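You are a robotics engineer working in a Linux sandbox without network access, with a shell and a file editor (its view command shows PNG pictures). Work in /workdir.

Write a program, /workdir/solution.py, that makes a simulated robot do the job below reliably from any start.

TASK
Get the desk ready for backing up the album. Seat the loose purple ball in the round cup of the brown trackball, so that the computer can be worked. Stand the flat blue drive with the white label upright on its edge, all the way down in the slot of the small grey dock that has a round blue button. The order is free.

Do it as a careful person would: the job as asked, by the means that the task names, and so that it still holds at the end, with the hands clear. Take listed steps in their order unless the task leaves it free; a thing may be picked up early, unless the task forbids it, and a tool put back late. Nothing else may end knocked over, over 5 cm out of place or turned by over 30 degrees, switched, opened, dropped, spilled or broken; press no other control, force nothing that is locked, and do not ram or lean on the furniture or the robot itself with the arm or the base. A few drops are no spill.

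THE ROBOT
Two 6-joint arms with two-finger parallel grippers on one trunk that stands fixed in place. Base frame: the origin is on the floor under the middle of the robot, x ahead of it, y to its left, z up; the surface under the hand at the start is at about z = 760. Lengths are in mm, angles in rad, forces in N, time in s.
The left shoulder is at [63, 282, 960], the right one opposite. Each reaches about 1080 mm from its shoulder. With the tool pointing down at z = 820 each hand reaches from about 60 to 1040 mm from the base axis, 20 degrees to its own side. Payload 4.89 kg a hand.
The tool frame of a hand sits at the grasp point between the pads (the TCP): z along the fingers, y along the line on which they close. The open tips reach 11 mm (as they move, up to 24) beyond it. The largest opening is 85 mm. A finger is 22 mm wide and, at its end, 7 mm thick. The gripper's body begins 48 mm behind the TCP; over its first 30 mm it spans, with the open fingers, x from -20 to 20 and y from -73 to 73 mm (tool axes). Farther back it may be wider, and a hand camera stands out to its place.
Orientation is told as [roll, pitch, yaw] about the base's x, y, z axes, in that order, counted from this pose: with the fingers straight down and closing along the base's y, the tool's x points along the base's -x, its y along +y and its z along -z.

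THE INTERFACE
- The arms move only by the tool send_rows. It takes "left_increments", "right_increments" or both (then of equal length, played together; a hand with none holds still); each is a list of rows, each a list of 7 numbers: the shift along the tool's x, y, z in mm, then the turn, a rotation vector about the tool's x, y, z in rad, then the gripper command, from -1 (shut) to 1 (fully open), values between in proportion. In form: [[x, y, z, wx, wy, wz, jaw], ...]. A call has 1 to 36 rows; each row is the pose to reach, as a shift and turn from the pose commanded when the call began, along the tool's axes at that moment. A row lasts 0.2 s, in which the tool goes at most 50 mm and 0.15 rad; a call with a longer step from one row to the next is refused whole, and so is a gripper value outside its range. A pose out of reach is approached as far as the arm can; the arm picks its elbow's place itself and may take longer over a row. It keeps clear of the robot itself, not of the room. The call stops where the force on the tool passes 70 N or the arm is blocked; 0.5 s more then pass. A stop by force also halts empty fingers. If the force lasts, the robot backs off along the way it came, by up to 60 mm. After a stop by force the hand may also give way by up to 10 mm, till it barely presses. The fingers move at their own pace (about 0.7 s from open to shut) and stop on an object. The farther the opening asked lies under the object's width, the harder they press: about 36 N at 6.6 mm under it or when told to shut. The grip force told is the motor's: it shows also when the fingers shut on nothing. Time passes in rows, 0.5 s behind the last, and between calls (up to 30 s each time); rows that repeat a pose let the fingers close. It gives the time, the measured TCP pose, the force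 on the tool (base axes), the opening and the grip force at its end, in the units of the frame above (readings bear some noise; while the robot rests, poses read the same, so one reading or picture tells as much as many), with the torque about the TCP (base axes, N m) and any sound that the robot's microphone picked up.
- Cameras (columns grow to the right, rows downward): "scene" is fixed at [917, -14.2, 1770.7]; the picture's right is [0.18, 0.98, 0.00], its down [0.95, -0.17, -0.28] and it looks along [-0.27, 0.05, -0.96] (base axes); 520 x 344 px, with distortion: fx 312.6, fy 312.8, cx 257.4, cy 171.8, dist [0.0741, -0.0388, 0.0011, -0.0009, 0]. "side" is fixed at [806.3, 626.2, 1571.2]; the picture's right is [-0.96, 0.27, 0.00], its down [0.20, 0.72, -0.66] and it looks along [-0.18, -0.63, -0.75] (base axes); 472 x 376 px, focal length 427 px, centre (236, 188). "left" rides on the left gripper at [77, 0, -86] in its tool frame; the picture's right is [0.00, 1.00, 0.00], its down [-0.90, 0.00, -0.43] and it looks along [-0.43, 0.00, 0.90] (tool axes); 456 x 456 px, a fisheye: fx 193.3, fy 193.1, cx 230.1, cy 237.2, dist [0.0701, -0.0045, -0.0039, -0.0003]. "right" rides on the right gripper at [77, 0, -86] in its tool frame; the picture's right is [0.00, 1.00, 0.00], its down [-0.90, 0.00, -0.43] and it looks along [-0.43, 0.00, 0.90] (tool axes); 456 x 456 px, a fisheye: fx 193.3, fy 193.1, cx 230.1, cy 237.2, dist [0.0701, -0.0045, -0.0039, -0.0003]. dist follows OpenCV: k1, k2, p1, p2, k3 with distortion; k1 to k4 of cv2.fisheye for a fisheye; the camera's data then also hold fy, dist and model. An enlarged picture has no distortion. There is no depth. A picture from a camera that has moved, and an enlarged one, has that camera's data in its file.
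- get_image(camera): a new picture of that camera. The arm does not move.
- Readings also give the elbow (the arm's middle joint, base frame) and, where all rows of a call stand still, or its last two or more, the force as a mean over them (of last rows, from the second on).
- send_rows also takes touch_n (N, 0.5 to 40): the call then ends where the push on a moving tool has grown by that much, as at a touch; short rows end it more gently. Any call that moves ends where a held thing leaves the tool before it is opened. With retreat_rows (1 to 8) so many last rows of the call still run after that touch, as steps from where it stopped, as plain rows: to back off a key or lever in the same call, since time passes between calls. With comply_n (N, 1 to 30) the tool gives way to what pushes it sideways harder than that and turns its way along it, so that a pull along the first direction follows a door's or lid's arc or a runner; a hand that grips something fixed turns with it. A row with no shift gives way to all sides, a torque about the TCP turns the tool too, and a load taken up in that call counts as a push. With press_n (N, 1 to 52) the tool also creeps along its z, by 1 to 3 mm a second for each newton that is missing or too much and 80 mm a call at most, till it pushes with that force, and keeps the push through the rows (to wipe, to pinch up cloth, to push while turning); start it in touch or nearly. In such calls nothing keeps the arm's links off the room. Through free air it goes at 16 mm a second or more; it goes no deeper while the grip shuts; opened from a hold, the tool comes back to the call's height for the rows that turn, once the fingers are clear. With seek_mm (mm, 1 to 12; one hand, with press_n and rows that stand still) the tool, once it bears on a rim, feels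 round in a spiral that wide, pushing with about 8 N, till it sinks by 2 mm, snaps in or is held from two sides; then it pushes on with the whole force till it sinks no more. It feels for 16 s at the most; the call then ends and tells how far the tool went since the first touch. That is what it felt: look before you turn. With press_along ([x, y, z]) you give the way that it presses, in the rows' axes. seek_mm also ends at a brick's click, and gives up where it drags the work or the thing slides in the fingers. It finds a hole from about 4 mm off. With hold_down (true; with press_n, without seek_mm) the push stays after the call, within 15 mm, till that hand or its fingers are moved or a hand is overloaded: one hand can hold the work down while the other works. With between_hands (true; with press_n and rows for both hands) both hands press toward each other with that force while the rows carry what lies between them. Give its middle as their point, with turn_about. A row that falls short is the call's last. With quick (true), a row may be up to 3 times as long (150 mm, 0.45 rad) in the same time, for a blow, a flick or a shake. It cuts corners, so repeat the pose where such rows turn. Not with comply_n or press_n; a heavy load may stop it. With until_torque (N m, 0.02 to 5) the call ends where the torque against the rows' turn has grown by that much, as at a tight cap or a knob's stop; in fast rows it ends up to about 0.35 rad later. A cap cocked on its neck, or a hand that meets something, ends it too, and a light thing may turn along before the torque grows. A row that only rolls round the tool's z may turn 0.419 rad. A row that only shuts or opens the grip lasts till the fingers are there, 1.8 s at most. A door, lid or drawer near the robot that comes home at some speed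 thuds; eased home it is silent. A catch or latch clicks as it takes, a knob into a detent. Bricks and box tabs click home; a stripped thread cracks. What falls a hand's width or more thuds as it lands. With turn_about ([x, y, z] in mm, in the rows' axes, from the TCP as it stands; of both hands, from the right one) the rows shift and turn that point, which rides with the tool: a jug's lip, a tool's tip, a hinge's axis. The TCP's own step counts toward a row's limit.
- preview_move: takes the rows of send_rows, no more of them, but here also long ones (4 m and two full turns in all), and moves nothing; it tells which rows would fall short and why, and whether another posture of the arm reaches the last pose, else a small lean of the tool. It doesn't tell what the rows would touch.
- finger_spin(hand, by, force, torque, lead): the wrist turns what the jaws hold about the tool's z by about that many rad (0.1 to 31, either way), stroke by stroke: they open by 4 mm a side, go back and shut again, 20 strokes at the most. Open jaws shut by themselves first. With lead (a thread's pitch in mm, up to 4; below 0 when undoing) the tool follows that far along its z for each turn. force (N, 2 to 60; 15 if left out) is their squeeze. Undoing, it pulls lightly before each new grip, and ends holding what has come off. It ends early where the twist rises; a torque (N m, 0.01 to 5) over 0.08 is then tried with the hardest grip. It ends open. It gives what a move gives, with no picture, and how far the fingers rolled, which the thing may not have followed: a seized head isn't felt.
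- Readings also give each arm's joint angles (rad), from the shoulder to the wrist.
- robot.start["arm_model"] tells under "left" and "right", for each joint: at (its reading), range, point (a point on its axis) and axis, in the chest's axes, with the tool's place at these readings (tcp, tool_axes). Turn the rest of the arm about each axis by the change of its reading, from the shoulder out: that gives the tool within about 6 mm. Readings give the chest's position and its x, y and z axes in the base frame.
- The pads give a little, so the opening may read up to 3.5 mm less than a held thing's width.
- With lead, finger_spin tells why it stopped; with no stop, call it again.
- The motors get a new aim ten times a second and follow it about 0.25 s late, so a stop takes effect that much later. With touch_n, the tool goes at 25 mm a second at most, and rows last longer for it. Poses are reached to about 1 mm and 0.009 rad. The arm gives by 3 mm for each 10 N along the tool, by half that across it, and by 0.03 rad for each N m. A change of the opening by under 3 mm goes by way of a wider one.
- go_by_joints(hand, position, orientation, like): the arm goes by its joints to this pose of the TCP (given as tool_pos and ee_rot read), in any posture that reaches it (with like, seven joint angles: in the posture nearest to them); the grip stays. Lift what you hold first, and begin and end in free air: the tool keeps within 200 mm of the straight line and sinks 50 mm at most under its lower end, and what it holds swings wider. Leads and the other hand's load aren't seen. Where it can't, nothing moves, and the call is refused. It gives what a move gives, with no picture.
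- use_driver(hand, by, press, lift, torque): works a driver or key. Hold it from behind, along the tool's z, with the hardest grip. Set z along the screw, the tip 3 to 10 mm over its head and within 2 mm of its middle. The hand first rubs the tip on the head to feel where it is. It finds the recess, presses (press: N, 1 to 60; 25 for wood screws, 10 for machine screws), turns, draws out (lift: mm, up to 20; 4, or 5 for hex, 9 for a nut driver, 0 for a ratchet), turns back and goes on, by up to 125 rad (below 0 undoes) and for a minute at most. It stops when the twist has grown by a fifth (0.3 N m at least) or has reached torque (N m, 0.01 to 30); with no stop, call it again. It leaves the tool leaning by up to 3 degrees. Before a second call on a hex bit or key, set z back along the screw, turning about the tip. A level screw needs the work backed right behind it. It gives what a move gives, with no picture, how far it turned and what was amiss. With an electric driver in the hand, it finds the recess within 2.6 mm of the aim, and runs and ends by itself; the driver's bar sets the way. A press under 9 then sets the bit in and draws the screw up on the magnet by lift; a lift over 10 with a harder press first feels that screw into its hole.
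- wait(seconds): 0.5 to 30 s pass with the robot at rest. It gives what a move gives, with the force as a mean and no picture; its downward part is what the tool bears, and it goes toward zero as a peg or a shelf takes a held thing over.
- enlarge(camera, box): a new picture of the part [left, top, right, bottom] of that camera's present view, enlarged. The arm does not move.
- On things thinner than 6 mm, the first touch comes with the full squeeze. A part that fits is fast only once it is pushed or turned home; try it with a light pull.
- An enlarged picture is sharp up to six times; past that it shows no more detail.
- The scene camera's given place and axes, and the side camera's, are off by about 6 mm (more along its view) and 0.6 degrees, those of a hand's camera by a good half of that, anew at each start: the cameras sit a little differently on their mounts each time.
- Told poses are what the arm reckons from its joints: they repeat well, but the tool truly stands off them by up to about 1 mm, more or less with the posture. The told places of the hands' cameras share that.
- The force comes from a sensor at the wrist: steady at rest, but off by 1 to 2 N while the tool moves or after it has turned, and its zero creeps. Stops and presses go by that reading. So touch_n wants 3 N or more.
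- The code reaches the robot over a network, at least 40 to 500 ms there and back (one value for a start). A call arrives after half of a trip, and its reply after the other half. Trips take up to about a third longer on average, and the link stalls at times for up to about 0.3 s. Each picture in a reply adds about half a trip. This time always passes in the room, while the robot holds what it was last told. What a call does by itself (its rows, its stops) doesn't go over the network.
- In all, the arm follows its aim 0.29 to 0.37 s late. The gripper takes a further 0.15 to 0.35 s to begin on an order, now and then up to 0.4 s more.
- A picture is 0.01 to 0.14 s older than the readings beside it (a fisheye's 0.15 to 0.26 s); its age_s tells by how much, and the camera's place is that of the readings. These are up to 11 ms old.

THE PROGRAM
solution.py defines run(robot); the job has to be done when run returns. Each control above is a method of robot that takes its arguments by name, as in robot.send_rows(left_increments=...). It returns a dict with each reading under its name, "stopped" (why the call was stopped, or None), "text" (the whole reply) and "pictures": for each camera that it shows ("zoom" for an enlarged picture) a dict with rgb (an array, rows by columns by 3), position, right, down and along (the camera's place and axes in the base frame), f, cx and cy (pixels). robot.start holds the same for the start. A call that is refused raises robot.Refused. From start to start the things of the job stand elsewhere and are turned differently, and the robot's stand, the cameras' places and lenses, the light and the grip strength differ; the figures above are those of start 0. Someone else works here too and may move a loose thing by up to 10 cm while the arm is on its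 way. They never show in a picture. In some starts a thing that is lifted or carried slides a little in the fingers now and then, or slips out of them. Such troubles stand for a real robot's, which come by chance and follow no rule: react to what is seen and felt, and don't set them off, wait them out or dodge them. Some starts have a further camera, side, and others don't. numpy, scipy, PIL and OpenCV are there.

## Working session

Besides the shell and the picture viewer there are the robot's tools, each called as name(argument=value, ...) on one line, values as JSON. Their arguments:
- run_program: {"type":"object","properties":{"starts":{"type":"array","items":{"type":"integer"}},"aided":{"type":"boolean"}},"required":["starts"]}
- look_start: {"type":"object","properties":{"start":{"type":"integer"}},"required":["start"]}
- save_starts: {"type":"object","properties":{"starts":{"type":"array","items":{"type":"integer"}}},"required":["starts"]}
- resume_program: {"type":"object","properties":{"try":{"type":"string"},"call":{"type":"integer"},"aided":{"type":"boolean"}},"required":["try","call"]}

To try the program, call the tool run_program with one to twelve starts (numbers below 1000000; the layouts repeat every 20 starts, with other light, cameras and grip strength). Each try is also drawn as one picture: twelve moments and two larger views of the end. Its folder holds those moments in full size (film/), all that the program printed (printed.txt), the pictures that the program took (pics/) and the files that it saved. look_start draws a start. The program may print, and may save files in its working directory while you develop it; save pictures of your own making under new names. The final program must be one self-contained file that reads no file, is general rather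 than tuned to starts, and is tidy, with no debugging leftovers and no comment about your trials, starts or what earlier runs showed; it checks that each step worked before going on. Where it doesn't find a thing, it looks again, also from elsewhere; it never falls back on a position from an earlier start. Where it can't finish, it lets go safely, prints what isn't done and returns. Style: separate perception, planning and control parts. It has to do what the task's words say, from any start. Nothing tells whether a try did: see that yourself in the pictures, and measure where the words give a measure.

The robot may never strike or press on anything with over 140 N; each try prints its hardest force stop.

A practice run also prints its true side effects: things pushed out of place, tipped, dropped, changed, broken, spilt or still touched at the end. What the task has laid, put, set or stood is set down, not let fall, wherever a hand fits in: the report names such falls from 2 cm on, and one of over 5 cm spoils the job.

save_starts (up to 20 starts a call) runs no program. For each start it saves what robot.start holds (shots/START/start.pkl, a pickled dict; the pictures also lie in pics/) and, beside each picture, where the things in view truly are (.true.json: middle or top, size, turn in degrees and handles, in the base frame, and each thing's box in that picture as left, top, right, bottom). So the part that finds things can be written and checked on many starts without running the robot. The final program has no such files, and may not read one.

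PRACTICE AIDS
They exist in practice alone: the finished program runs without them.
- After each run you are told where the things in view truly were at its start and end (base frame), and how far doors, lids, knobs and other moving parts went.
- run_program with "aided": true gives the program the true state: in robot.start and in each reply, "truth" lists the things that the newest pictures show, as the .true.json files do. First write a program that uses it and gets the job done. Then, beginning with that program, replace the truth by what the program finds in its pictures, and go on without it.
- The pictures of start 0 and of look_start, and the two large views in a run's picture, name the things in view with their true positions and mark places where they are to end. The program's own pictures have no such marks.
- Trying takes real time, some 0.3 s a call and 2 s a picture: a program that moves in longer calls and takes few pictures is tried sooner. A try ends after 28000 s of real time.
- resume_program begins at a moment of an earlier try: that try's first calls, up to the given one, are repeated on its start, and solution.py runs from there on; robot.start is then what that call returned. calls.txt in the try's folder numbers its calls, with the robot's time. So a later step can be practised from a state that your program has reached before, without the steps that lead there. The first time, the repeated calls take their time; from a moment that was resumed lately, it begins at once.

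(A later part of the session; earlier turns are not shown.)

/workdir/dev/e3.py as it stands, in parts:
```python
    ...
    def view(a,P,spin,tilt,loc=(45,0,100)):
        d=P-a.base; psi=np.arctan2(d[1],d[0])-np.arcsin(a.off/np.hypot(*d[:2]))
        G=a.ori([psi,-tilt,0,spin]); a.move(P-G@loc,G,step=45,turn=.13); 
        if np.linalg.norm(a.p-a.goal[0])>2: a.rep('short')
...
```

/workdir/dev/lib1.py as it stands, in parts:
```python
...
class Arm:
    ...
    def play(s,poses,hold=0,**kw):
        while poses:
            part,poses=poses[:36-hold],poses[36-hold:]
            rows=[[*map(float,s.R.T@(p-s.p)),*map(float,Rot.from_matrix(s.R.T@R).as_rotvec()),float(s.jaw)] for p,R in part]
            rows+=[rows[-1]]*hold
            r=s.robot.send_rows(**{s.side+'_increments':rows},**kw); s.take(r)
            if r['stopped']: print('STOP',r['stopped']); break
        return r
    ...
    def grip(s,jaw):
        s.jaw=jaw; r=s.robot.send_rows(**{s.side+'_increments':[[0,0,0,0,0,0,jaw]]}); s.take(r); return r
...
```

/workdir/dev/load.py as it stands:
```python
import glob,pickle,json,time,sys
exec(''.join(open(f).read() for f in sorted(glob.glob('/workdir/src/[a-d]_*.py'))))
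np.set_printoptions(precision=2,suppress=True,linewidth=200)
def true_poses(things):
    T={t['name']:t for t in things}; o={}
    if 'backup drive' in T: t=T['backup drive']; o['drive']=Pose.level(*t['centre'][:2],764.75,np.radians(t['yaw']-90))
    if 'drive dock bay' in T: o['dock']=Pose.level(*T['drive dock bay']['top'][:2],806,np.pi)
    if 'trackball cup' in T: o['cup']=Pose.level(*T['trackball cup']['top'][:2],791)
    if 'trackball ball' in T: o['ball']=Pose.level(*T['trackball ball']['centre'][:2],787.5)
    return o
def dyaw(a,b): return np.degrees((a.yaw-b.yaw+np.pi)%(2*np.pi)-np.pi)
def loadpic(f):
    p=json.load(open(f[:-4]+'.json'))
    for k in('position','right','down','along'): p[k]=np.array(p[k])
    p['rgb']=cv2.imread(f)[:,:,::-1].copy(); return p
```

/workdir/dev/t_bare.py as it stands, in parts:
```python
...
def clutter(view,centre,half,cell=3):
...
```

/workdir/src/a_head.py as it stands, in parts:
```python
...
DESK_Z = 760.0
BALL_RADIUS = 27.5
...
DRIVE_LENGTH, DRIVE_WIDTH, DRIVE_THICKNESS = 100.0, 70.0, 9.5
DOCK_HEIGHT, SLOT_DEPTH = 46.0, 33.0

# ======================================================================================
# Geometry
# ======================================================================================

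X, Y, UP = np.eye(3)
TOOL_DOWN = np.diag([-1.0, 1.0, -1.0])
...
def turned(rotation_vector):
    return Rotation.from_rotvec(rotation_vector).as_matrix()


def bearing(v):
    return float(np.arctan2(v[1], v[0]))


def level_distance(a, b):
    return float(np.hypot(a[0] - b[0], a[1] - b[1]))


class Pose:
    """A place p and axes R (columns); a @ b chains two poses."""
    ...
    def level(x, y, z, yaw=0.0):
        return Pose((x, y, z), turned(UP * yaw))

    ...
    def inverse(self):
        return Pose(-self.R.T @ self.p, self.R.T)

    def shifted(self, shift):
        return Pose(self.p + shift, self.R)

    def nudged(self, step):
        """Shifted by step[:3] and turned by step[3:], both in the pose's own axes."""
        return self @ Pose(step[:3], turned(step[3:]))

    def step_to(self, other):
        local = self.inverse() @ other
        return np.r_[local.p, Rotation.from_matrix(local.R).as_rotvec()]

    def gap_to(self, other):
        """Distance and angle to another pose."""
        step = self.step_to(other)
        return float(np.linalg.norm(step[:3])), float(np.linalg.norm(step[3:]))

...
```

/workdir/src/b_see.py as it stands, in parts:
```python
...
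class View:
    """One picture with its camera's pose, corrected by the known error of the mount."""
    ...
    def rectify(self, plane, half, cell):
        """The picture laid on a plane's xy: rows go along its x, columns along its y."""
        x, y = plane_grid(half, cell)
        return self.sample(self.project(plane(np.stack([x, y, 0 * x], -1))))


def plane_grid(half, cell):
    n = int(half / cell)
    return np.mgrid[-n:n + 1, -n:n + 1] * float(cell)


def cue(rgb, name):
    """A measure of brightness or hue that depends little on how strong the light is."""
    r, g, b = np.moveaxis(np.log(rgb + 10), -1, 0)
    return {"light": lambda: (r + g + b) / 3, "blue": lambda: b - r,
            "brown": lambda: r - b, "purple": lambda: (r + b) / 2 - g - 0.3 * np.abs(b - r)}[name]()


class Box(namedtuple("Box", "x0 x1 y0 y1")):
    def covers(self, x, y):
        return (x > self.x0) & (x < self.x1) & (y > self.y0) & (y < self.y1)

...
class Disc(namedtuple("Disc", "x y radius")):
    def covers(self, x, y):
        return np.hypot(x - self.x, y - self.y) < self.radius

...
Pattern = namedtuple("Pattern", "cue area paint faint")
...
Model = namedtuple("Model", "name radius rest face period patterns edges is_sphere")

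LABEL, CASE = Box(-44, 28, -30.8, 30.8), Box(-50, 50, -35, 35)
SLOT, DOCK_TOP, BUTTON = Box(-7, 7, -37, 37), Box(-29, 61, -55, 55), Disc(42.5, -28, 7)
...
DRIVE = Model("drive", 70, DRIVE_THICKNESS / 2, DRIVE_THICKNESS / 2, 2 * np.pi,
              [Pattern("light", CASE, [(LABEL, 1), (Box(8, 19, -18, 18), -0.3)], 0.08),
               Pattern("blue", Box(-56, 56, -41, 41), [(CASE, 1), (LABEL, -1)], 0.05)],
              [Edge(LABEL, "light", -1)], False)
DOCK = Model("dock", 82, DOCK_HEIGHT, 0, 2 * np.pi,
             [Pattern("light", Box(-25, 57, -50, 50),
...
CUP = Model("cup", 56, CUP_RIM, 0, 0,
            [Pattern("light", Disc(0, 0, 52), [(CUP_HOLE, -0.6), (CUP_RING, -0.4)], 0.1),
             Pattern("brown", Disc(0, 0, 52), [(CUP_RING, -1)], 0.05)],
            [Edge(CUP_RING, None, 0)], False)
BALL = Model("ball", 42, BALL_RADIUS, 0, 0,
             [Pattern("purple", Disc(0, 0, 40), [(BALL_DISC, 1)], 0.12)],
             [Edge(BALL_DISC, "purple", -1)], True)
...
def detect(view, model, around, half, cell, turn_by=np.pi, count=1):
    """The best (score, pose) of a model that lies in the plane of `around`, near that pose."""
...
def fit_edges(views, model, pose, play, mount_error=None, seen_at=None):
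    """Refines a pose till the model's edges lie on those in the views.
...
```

View /workdir/dev/t.png

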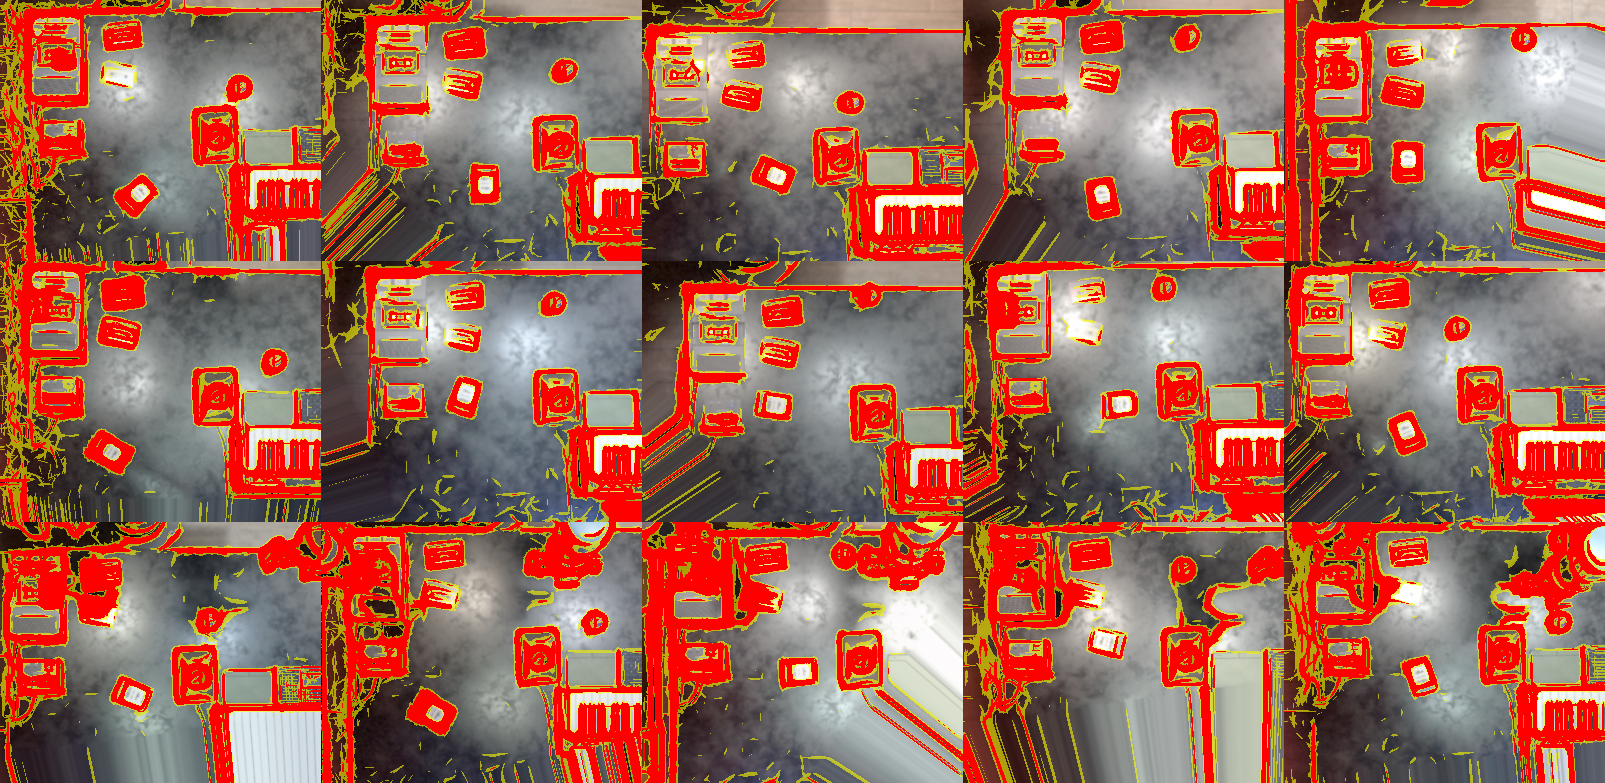

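```bash
cd /workdir; python3 - <<'E'
s=open('/workdir/src/b_see.py').read()
s=s.replace("Box(-44, 28, -30.8, 30.8)","Box(-43.1, 27.1, -30.2, 30.2)")
s=s.replace('''DOCK = Model("dock"''','''DOCKED_DRIVE = DRIVE._replace(patterns=[
    Pattern("light", Box(-50, 12, -35, 35), [(LABEL, 1)], 0.08),
    Pattern("blue", Box(-50, 12, -35, 35), [(LABEL, -1)], 0.05)])
DOCK = Model("dock"''')
s+='''def find_clutter(view, middle, half, cell):
    """Marks the cells of the desk that show long, sharp edges, or aren't in the picture."""
    rgb, inside = view.rectify(middle, half, cell)
    layers = [cue(rgb, "light"), 2.5 * cue(rgb, "blue"), 1.7 * cue(rgb, "purple")]
    x, y = plane_grid(30, cell)
    strongest = 0.0
    for yaw in np.arange(24) * np.pi / 24:
        along, across = np.cos(yaw) * x + np.sin(yaw) * y, np.cos(yaw) * y - np.sin(yaw) * x
        kernel = across * np.exp(-across ** 2 / 18 - (along / 25) ** 4)
        kernel = (2 * kernel / np.abs(kernel).sum()).astype(np.float32)
        strongest = np.maximum(strongest, sum(cv2.filter2D(a, -1, kernel) ** 2 for a in layers))
    return (strongest > 0.3 ** 2) | ~inside


def locate(view, model, around, half, turn_by=np.pi, play=(5, 5, 1, 0, 0, 0.1)):
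    """The exact pose of a thing near `around` in a close view, or None if it isn't there."""
    score, pose = detect(view, model, around, half, 1.5 if half < 70 else 2.5, turn_by)[0]
    if score < 0.4:
        return None
    fit = fit_edges([view], model, pose, play[:5] + (play[5] if model.period else 0,))
    note("locate", model.name, score, fit.support, fit.pose)
    return fit.pose if fit.support > 0.55 else None


def locate_held_drive(view, tool, grip):
    """The drive's pose in the tool's frame; it may have slid, or swung round the pads."""
    pads = Pose((0, 0, PAD_MIDDLE))
    swung = [tool @ pads.nudged([0, 0, 0, 0, swing, 0]) @ pads.inverse() @ grip
             for swing in np.radians(np.arange(-60, 61, 10))]
    found = [detect(view, DRIVE, pose.nudged([0, 0, depth, 0, 0, 0]), 24, 1.5, 0)[0]
             for pose in swung for depth in (-7, 0, 7)]
    for score, pose in sorted(found, key=lambda item: -item[0])[:4]:
        fit = fit_edges([view], DRIVE, pose, (5, 1, 5, 0.01, 0.15, 0.01))
        note("held", score, fit.support, grip.step_to(tool.inverse() @ fit.pose))
        if score > 0.4 and fit.support > 0.7:
            return tool.inverse() @ fit.pose
    return None


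'''
open('/workdir/src/b_see.py','w').write(s)
s=open('/workdir/src/a_head.py').read()
s=s.replace('''DOCK_HEIGHT, SLOT_DEPTH = 46.0, 33.0
''','''DOCK_HEIGHT, SLOT_DEPTH = 46.0, 33.0
CLUTTER_HEIGHT = 62.0

# The gripper: its widest opening, half a finger's width, and where along z the pads hold.
WIDEST, HALF_FINGER, PAD_MIDDLE = 85.0, 11.0, 12.0
''')
open('/workdir/src/a_head.py','w').write(s)
E
cat > src/c_plan.py <<'E'
# ======================================================================================
# Planning
# ======================================================================================

Posture = namedtuple("Posture", "angles wrist slack links")

# Balls (x, y, z, radius) in the tool's frame that hold the fingers, and the rest of the hand.
FINGER_BALLS = np.array([(0, side * y, z, r) for side in (-1, 1)
                         for y, z, r in ((46, 2, 11), (50, -25, 14), (55, -55, 19))], float)
HAND_BALLS = np.array([(0, 0, -70, 30), (0, 0, -105, 42), (0, 0, -150, 44), (0, 0, -200, 45),
                       (77, 0, -90, 24), (-50, 0, -84, 30)], float)
DRIVE_BALLS = np.array([(x, y, 0, 9) for x in (-44, 0, 44) for y in (-29, 0, 29)], float)
NO_LOAD = np.zeros((0, 4))

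# How far each arm may swing out from straight ahead: a wall runs along the robot's right.
OUTWARD_SWING = {"left": 0.7, "right": 0.06}
ROOMY = 12.0


def tip_length(opening):
    """How far the fingertips reach beyond the TCP: they swing forward as they shut."""
    return np.sqrt(57 ** 2 - (opening / 2 - 5.1) ** 2) - 32.0


def moved_balls(pose, balls):
    return np.c_[pose(balls[:, :3]), balls[:, 3]]


class Arm:
    """Closed-form kinematics of one arm, in the elbow-up posture that it starts in."""

    def __init__(self, start, side):
        model = start["arm_model"][side]
        chest = Pose(start["chest position"], np.transpose(start["chest axes"]))
        point, axis = chest(model["point"]), np.array(model["axis"]) @ chest.R.T
        wrist = point[5] + axis[5] * ((point[6] - point[5]) @ axis[5])
        self.side, self.base = side, point[0]
        self.length = sum(np.linalg.norm(np.cross(point[b] - point[a], axis[1]))
                          for a, b in ((1, 3), (3, 4)))
        self.wrist_link = np.linalg.norm(wrist - point[5])
        self.hand_link = np.linalg.norm(chest(model["tcp"]) - wrist)
        self.offset = (wrist - self.base) @ axis[1]
        self.forearm_offset = (point[4] - point[5]) @ axis[1]
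        self.spin_limit = np.abs(model["range"][6]).min()

    def heading(self, point):
        """The way that the arm must point to have its wrist over this point."""
        away = max(level_distance(point, self.base), abs(self.offset))
        return bearing(point - self.base) - np.arcsin(self.offset / away)

    @staticmethod
    def axes(angles):
        """The tool's axes for the arm's heading and the wrist's pitch, roll and spin."""
        return turned(UP * angles[0]) @ Rotation.from_euler("YXZ", angles[1:]).as_matrix() @ TOOL_DOWN

    def posture(self, tool):
        wrist = tool.p - self.hand_link * tool.R[:, 2]
        heading = self.heading(wrist)
        plane = turned(UP * heading)
        m = plane.T @ tool.R @ TOOL_DOWN
        pitch, roll = np.arctan2(m[0, 2], m[2, 2]), -np.arcsin(np.clip(m[1, 2], -1, 1))
        knee = wrist - self.wrist_link * (plane @ [np.cos(pitch), 0, -np.sin(pitch)])
        stretch = np.linalg.norm(np.cross(knee - self.base, plane[:, 1]))
        links = np.array([[*wrist, 60], [*knee, 56], [*(knee + self.forearm_offset * plane[:, 1]), 64]])
        angles = np.array([heading, pitch, roll, np.arctan2(m[1, 0], m[1, 1])])
        return Posture(angles, wrist, self.length - stretch, links)

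    def can_hold(self, tool, spare=1.0):
        """Whether a pose is in reach, with the wrist above whatever may stand on the desk."""
        (heading, _, _, spin), _, slack, links = self.posture(tool)
        hand = moved_balls(tool, HAND_BALLS)
        return (slack > 4 + 10 * spare and abs(spin) < self.spin_limit - 0.02 - 0.06 * spare
                and -np.sign(self.offset) * heading < OUTWARD_SWING[self.side] - 0.02 * spare
                and (links[:, 2] - links[:, 3]).min() > DESK_Z + CLUTTER_HEIGHT + 6 + 4 * spare
                and (hand[:, 2] - hand[:, 3]).min() > DESK_Z + 2 + 2 * spare)

    def line(self, start, goal):
        """A path, as a function of 0..1, on which the wrist goes straight and never unwinds."""
        a, b = self.posture(start), self.posture(goal)
        if start.gap_to(goal)[1] < 0.3:
            step = start.step_to(goal)
            return lambda t: start.nudged(step * t)

        def at(t):
            axes = self.axes(a.angles + (b.angles - a.angles) * t)
            place = a.wrist + (b.wrist - a.wrist) * t + self.hand_link * axes[:, 2]
            return Pose((*place[:2], start.p[2] + (goal.p[2] - start.p[2]) * t), axes)
        return at


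def samples(path, count=12):
    return [path(t) for t in np.linspace(0, 1, count + 1)]


class DeskMap:
    """Where the desk is bare. All else counts as being CLUTTER_HEIGHT tall."""

    MIDDLE, HALF, CELL = Pose((780, 80, DESK_Z + 15)), 480, 3

    def __init__(self, view, loose):
        """`loose` lists the (pose, shape) of the things that are to be moved, as seen in it."""
        self.x, self.y = plane_grid(self.HALF, self.CELL) + self.MIDDLE.p[:2, None, None]
        self.shift = np.zeros(2)
        self.clutter = find_clutter(view, self.MIDDLE, self.HALF, self.CELL)
        for pose, shape in loose:
            self.clutter &= ~self.cells_under(pose, shape)
        speck, hole = (cv2.getStructuringElement(cv2.MORPH_ELLIPSE, (n, n)) for n in (3, 27))
        marks = cv2.morphologyEx(self.clutter.astype(np.uint8), cv2.MORPH_OPEN, speck)
        self.clutter = cv2.morphologyEx(marks, cv2.MORPH_CLOSE, hole) > 0
        self.measure()

    def cells_under(self, pose, shape):
        local = pose.inverse()(np.stack([self.x + self.shift[0], self.y + self.shift[1], 0 * self.x], -1))
        return shape.covers(local[..., 0], local[..., 1])

    def measure(self):
        self.room = self.CELL * cv2.distanceTransform((~self.clutter).astype(np.uint8), cv2.DIST_L2, 5)

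    def add(self, pose, shape):
        self.clutter |= self.cells_under(pose, shape)
        self.measure()

    def room_at(self, points):
        cells = (points[:, :2] - self.shift - [self.x[0, 0], self.y[0, 0]]) / self.CELL
        rows, columns = np.clip(np.round(cells).astype(int), 0, len(self.room) - 1).T
        return self.room[rows, columns]

    def clearance(self, tool, load=NO_LOAD):
        """The least distance of the hand and its load from the clutter, up to ROOMY."""
        balls = moved_balls(tool, np.r_[FINGER_BALLS, HAND_BALLS, load])
        room, above = self.room_at(balls), balls[:, 2] - DESK_Z - CLUTTER_HEIGHT
        distance = np.where(room > 0, np.hypot(room, np.maximum(above, 0)), above)
        return min(float((distance - balls[:, 3]).min()), ROOMY)


def plan_route(arm, desk, start, goal, load=NO_LOAD):
    """The lowest way up, across and down that clears the clutter; None if none is in reach."""
    wanted = min(desk.clearance(start, load), desk.clearance(goal, load)) - 2
    best, best_room = None, -np.inf
    for height in (None, 50, 100, 130, 160, 200):
        stops = [start, goal]
        if height is not None:
            stops[1:1] = [end.shifted(UP * (DESK_Z + height - end.p[2])) for end in (start, goal)
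                          if end.p[2] < DESK_Z + height - 2]
        legs = [arm.line(a, b) for a, b in zip(stops, stops[1:])]
        poses = [pose for leg in legs for pose in samples(leg)[1:]]
        lowest = min((moved_balls(pose, load)[:, 2].min(initial=np.inf) for pose in poses))
        if lowest < DESK_Z + 15 or not all(arm.can_hold(pose, 0) for pose in poses):
            continue
        room = min(desk.clearance(pose, load) for pose in poses)
        if room >= wanted:
            return legs
        if room > best_room:
            best, best_room = legs, room
    return best


def plan_view(arm, point, spin=0.0, at=(45, 0, 100)):
    """A pose that has the point at `at` in the tool's frame, leaning out only as reach needs."""
    for lean in np.arange(0.1, 1.0, 0.1):
        axes = arm.axes([arm.heading(point), -lean, 0, spin])
        tool = Pose(point - axes @ at, axes)
        tool.p[2] = max(tool.p[2], DESK_Z + CLUTTER_HEIGHT + 45)
        if arm.can_hold(tool, 2):
            return tool
    return None


# The ball is held by the fingertips, since the cup's rim comes nearly up to its middle.
BALL_IN_HAND = np.array([0, 0, tip_length(2 * BALL_RADIUS) - 6.5])
BALL_HOVER, DRIVE_HOVER = 75.0, 65.0


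def plan_ball_grasp(arm, desk, ball):
    """The tool's pose round the ball that leans least and has the most room, or None."""
    options = []
    for lean, spin in product((0, 0.2, 0.4, 0.6), (0, 0.5, -0.5, 1.0, -1.0, 1.57, -1.57)):
        axes = arm.axes([arm.heading(ball.p), -lean, 0, spin])
        tool = Pose(ball.p - axes @ BALL_IN_HAND, axes)
        if arm.can_hold(tool) and arm.can_hold(tool.shifted(UP * BALL_HOVER)):
            options.append((desk.clearance(tool) - 60 * lean - 3 * abs(spin), tool))
    return max(options, key=lambda option: option[0])[1] if options else None


class Pinch(namedtuple("Pinch", "side lean camera")):
    """A hold across the lying drive's width. The tool leans along the drive, pointing to its
    plug if lean > 0, and its camera is on the plug's side if camera is +1."""

    def tool(self, drive):
        along = drive.R[:, 0]
        z = np.sin(self.lean) * along - np.cos(self.lean) * UP
        x = self.camera * (np.cos(self.lean) * along + np.sin(self.lean) * UP)
        place = drive.p - along * (30 if abs(self.lean) > 0.3 else 0) * np.sign(self.lean)
        place -= z * tip_length(DRIVE_WIDTH) - x * HALF_FINGER * self.camera * np.sign(self.lean)
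        return Pose((*place[:2], DESK_Z + 1 + self.tip_drop(DRIVE_WIDTH)), np.c_[x, np.cross(z, x), z])

    def tip_drop(self, opening):
        """How far the fingers' lowest corner lies under the TCP."""
        return tip_length(opening) * np.cos(self.lean) + HALF_FINGER * abs(np.sin(self.lean))

    def room(self, arm, desk, drive, spare=1.0):
        tool = self.tool(drive)
        in_reach = arm.can_hold(tool, spare) and arm.can_hold(tool.shifted(UP * DRIVE_HOVER), spare)
        return desk.clearance(tool) if in_reach else -np.inf


def upright_in(dock, height):
    """The drive's pose, plug down and label to the dock's front, that far above its seat."""
    return dock @ Pose((0, 0, DRIVE_LENGTH / 2 - SLOT_DEPTH + height), np.c_[-UP, Y, X])


def can_dock(arm, dock, grip):
    """Whether a drive with this pose in the tool's frame can be put all the way in."""
    tools = [upright_in(dock, height) @ grip.inverse() for height in (0, SLOT_DEPTH + 25)]
    hand = moved_balls(tools[0], np.r_[FINGER_BALLS, HAND_BALLS])
    return (all(arm.can_hold(tool, 0) for tool in tools)
            and (hand[:, 2] - hand[:, 3]).min() > DESK_Z + CLUTTER_HEIGHT - 4)


def plan_docking_pinch(arm, desk, drive, dock, spare=1.0, spurned=()):
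    """(room, pinch) for the best hold from which a quarter turn stands the drive in the slot."""
    best = (-np.inf, None)
    for lean in np.radians((45, 41, 49)):
        pinch = Pinch(arm.side, lean, 1)
        room = pinch.room(arm, desk, drive, spare)
        if (room > best[0] + 2 and pinch not in spurned
                and can_dock(arm, dock, pinch.tool(drive).inverse() @ drive)):
            best = (room, pinch)
    return best


def swivel(pinch, drive, target, by, lift):
    """The path that carries the drive level from one place to another, turning it by `by`."""
    def at(t):
        place = drive.p + (target.p - drive.p) * t
        return pinch.tool(Pose.level(*place, drive.yaw + by * t)).shifted(UP * lift)
    return at


Transfer = namedtuple("Transfer", "room pinch target by lift")


def plan_spots(arm, desk, dock):
    """Bare places and headings at which the drive can be taken for docking, the best first."""
    spots = []
    for x, y in product(range(600, 980, 30), range(-240, 270, 30)):
        bare = desk.room_at(np.array([[x, y]]))[0]
        if bare < 75:
            continue
        for turn in np.radians((-90, -70, -50, 50, 70, 90)):
            spot = Pose.level(x, y, DESK_Z + DRIVE.rest, arm.heading(np.array([x, y, 0])) + turn)
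            room, _ = plan_docking_pinch(arm, desk, spot, dock, spare=3)
            if room > 0:
                spots.append((room + min(bare, 120) / 5 - level_distance(spot.p, dock.p) / 50, spot))
    return [spot for _, spot in sorted(spots, key=lambda item: -item[0])]


def plan_swivel(arm, desk, pinch, drive, target):
    """(turn, lift) of the lowest level carry to the target that stays in reach, or None."""
    load = moved_balls(pinch.tool(drive).inverse() @ drive, DRIVE_BALLS)
    wanted = min(desk.clearance(pinch.tool(drive), load), 5) - 2
    short = (target.yaw - drive.yaw + np.pi) % (2 * np.pi) - np.pi
    for lift, by in product((25, CLUTTER_HEIGHT + 20), (short, short - np.sign(short) * 2 * np.pi)):
        poses = samples(swivel(pinch, drive, target, by, lift), 16)
        if (all(arm.can_hold(pose, 0.5) for pose in poses)
                and np.abs(np.diff([arm.posture(pose).angles[3] for pose in poses])).max() < 1
                and min(desk.clearance(pose, load) for pose in poses) >= wanted):
            return by, lift
    return None


def plan_transfer(arms, desk, drive, spots, spurned=()):
    """The best way to lay the drive on one of the spots, or at least nearer to them."""
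    pinches = [Pinch(side, lean, camera) for side in arms for camera in (1, -1)
               for lean in np.radians((0, 15, -15, 25, -25, 35, -35, 44, -44))
               if lean * camera > -0.3]
    rooms = {pinch: pinch.room(arms[pinch.side], desk, drive) for pinch in pinches if pinch not in spurned}
    ranked = sorted((pinch for pinch in rooms if rooms[pinch] > -np.inf),
                    key=lambda pinch: 8 * abs(pinch.lean) + 4 * (pinch.lean * pinch.camera < 0) - rooms[pinch])
    ranked = [pinch for pinch in ranked if rooms[pinch] > min(rooms[ranked[0]] - 5, 3)]
    nearer = [Pose(spot.p, drive.R) for spot in spots if spot.p[0] < drive.p[0] - 60]
    for targets in (spots, sorted(nearer, key=lambda spot: spot.p[0] // 120)):
        for pinch, target in product(ranked, targets[:120]):
            arm = arms[pinch.side]
            if pinch.room(arm, desk, target) > 5:
                way = plan_swivel(arm, desk, pinch, drive, target)
                if way:
                    return Transfer(rooms[pinch], pinch, target, *way)
    return None


E
cat >> dev/load.py <<'E'
def note(*a): pass
E
cat > dev/t_plan.py <<'E'
exec(open('/workdir/dev/load.py').read())
rng=np.random.default_rng(0)
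alld={s:true_poses([t for g in glob.glob(f'shots/{s}/pics/*.true.json') for t in json.load(open(g))['things']]) for s in range(20)}
ims=[]
for f in sorted(glob.glob('runs/004_*/data.pkl')):
    d=pickle.load(open(f,'rb')); T=true_poses(d['start']['truth']); v=View(d['scene'])
    seen={m.name:detect(v,m,T[m.name],50,3)[0][1] for m in(DRIVE,BALL,DOCK,CUP)}
    desk=DeskMap(v,[(seen['drive'],Box(-68,68,-53,53)),(seen['ball'],Disc(0,0,55))]); desk.shift=(T['dock'].p-seen['dock'].p)[:2]
    desk.add(T['dock'],DOCK_TOP); desk.add(T['cup'],Disc(0,0,55))
    arms={s:Arm(d['start'],s) for s in('left','right')}
    t0=time.time(); spots=plan_spots(arms['right'],desk,T['dock']); print(f,len(spots),f'{time.time()-t0:.1f}s',spots[0].p,np.degrees(spots[0].yaw))
    ims.append(np.dstack([desk.clutter*255]*3).astype(np.uint8))
    same=[s for s in range(20) if np.allclose(alld[s]['dock'].p,T['dock'].p)]
    for s in same:
        drive=alld[s]['drive']; line=f'   {s} {drive.p[:2]} {np.degrees(drive.yaw):.0f}:'; t0=time.time()
        for k in range(3):
            room,p=plan_docking_pinch(arms['right'],desk,drive,T['dock'])
            if room>=8: line+=f' direct {np.degrees(p.lean):.0f} room {room:.0f}'; break
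            t=plan_transfer(arms,desk,drive,spots)
            if t is None: line+=f' NONE (direct {room})'; break
            line+=f' [{t.pinch.side} {np.degrees(t.pinch.lean):.0f} c{t.pinch.camera} room {t.room:.0f} by {np.degrees(t.by):.0f} lift {t.lift} to {t.target.p[:2]} {np.degrees(t.target.yaw):.0f}]'; drive=t.target
        print(line,f'{time.time()-t0:.1f}s')
cv2.imwrite('dev/t.png',np.vstack([np.hstack(ims[i:i+5]) for i in(0,5)]))
E
python3 dev/t_plan.py
```

```text
runs/004_start20/data.pkl 264 0.4s [900.   -30.   764.75] -33.4182993323198
   0 [975.  14.] -48: [left 25 c1 room 12 by 15 lift 25 to [900. -30.] -33] direct 45 room 12 0.0s
   5 [965. -66.] -121: [right -25 c-1 room 12 by 69 lift 25 to [810. -30.] -52] direct 45 room 12 0.0s
   8 [835.  67.] -85: [left 0 c1 room 12 by 33 lift 25 to [810. -30.] -52] direct 45 room 12 0.0s
   15 [752.  19.] 77: direct 45 room 12 0.0s
   16 [863.   6.] 18: [left 15 c1 room 12 by 53 lift 25 to [780.   0.] 71] direct 41 room 12 0.1s
   17 [ 961. -135.] -126: [right -15 c-1 room 12 by 74 lift 25 to [810. -30.] -52] direct 45 room 12 0.0s
runs/004_start21/data.pkl 101 0.3s [870.    30.   764.75] -29.26518000965771
   1 [966.  85.] -180: [left -25 c-1 room 12 by 149 lift 25 to [630. 210.] -31] direct 45 room 12 0.1s
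   7 [821.  -3.] -98: [left 0 c1 room 12 by 69 lift 25 to [870.  30.] -29] direct 45 room 12 0.0s
runs/004_start22/data.pkl 189 0.3s [960.   -90.   764.75] -37.90576347223774
   2 [906.  10.] -112: [right -25 c-1 room 12 by 58 lift 25 to [840. -60.] -54] direct 45 room 12 0.0s
   12 [934.  -9.] 140: [left -25 c-1 room 12 by -53 lift 25 to [870. -30.] 87] direct 41 room 12 0.0s
runs/004_start23/data.pkl 153 0.5s [810.    30.   764.75] -47.85324482061943
   3 [972.  19.] 10: [left 25 c1 room 12 by 64 lift 25 to [810.  60.] 74] direct 45 room 12 0.1s
   6 [793.  23.] -18: [left 0 c-1 room 12 by -30 lift 25 to [810.  30.] -48] direct 45 room 12 0.0s
runs/004_start24/data.pkl 147 0.3s [870.     0.   764.75] -31.034414857964997
   4 [875. -29.] -2: direct 41 room 12 0.0s
   11 [853. -51.] -31: direct 41 room 8 0.0s
   13 [ 985. -109.] 69: [right 25 c1 room 2 by 2 lift 25 to [870.  30.] 71] direct 45 room 12 0.1s
   18 [973. -53.] 63: [right 25 c1 room -6 by 8 lift 25 to [870.  30.] 71] direct 45 room 12 0.1s
   19 [783.  38.] 35: [left 0 c1 room 12 by 275 lift 25 to [840.   0.] -50] direct 45 room 12 0.0s
runs/004_start25/data.pkl 172 0.4s [900.   -30.   764.75] -33.413343167989254
   0 [975.  14.] -48: [left 25 c1 room 12 by 15 lift 25 to [900. -30.] -33] direct 45 room 12 0.0s
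   5 [965. -66.] -121: [right -25 c-1 room 12 by 71 lift 25 to [810.   0.] -50] direct 45 room 12 0.0s
   8 [835.  67.] -85: [left 0 c1 room 12 by 35 lift 25 to [810.   0.] -50] direct 45 room 12 0.0s
   15 [752.  19.] 77: [left 0 c1 room 12 by 233 lift 25 to [810.   0.] -50] direct 45 room 12 0.0s
   16 [863.   6.] 18: [left 15 c1 room 12 by 54 lift 25 to [810.  30.] 72] direct 45 room 12 0.1s
   17 [ 961. -135.] -126: [right -15 c-1 room 12 by 76 lift 25 to [810.   0.] -50] direct 45 room 12 0.0s
runs/004_start26/data.pkl 155 0.3s [810.    30.   764.75] -47.86016000550576
   3 [972.  19.] 10: [left 25 c1 room 12 by 64 lift 25 to [810.  60.] 74] direct 45 room 12 0.1s
   6 [793.  23.] -18: [left 0 c-1 room 12 by -30 lift 25 to [810.  30.] -48] direct 45 room 12 0.0s
runs/004_start27/data.pkl 112 0.3s [870.    30.   764.75] -29.254327912360033
   1 [966.  85.] -180: [left -25 c-1 room 12 by 149 lift 25 to [630. 210.] -31] direct 45 room 12 0.1s
   7 [821.  -3.] -98: [left 0 c1 room 12 by 69 lift 25 to [870.  30.] -29] direct 45 room 12 0.0s
runs/004_start28/data.pkl 209 0.4s [810.   -30.   764.75] -51.639605891504694
   0 [975.  14.] -48: [left 25 c1 room 12 by -4 lift 25 to [810. -30.] -52] direct 45 room 12 0.0s
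   5 [965. -66.] -121: [right -25 c-1 room 12 by 69 lift 25 to [810. -30.] -52] direct 45 room 12 0.0s
   8 [835.  67.] -85: [left 0 c1 room 12 by 33 lift 25 to [810. -30.] -52] direct 45 room 12 0.0s
   15 [752.  19.] 77: direct 45 room 12 0.0s
   16 [863.   6.] 18: [left 15 c1 room 12 by 53 lift 25 to [780.   0.] 71] direct 41 room 12 0.1s
   17 [ 961. -135.] -126: [right -15 c-1 room 12 by 74 lift 25 to [810. -30.] -52] direct 45 room 12 0.0s
runs/004_start29/data.pkl 210 0.4s [810.   -60.   764.75] -73.6223337551645
   9 [910. -24.] 22: [left 25 c1 room 12 by 46 lift 25 to [810. -30.] 68] direct 45 room 12 0.1s
   14 [944.  11.] -102: [right -35 c-1 room 12 by 48 lift 25 to [810. -60.] -54] direct 45 room 12 0.0s
```

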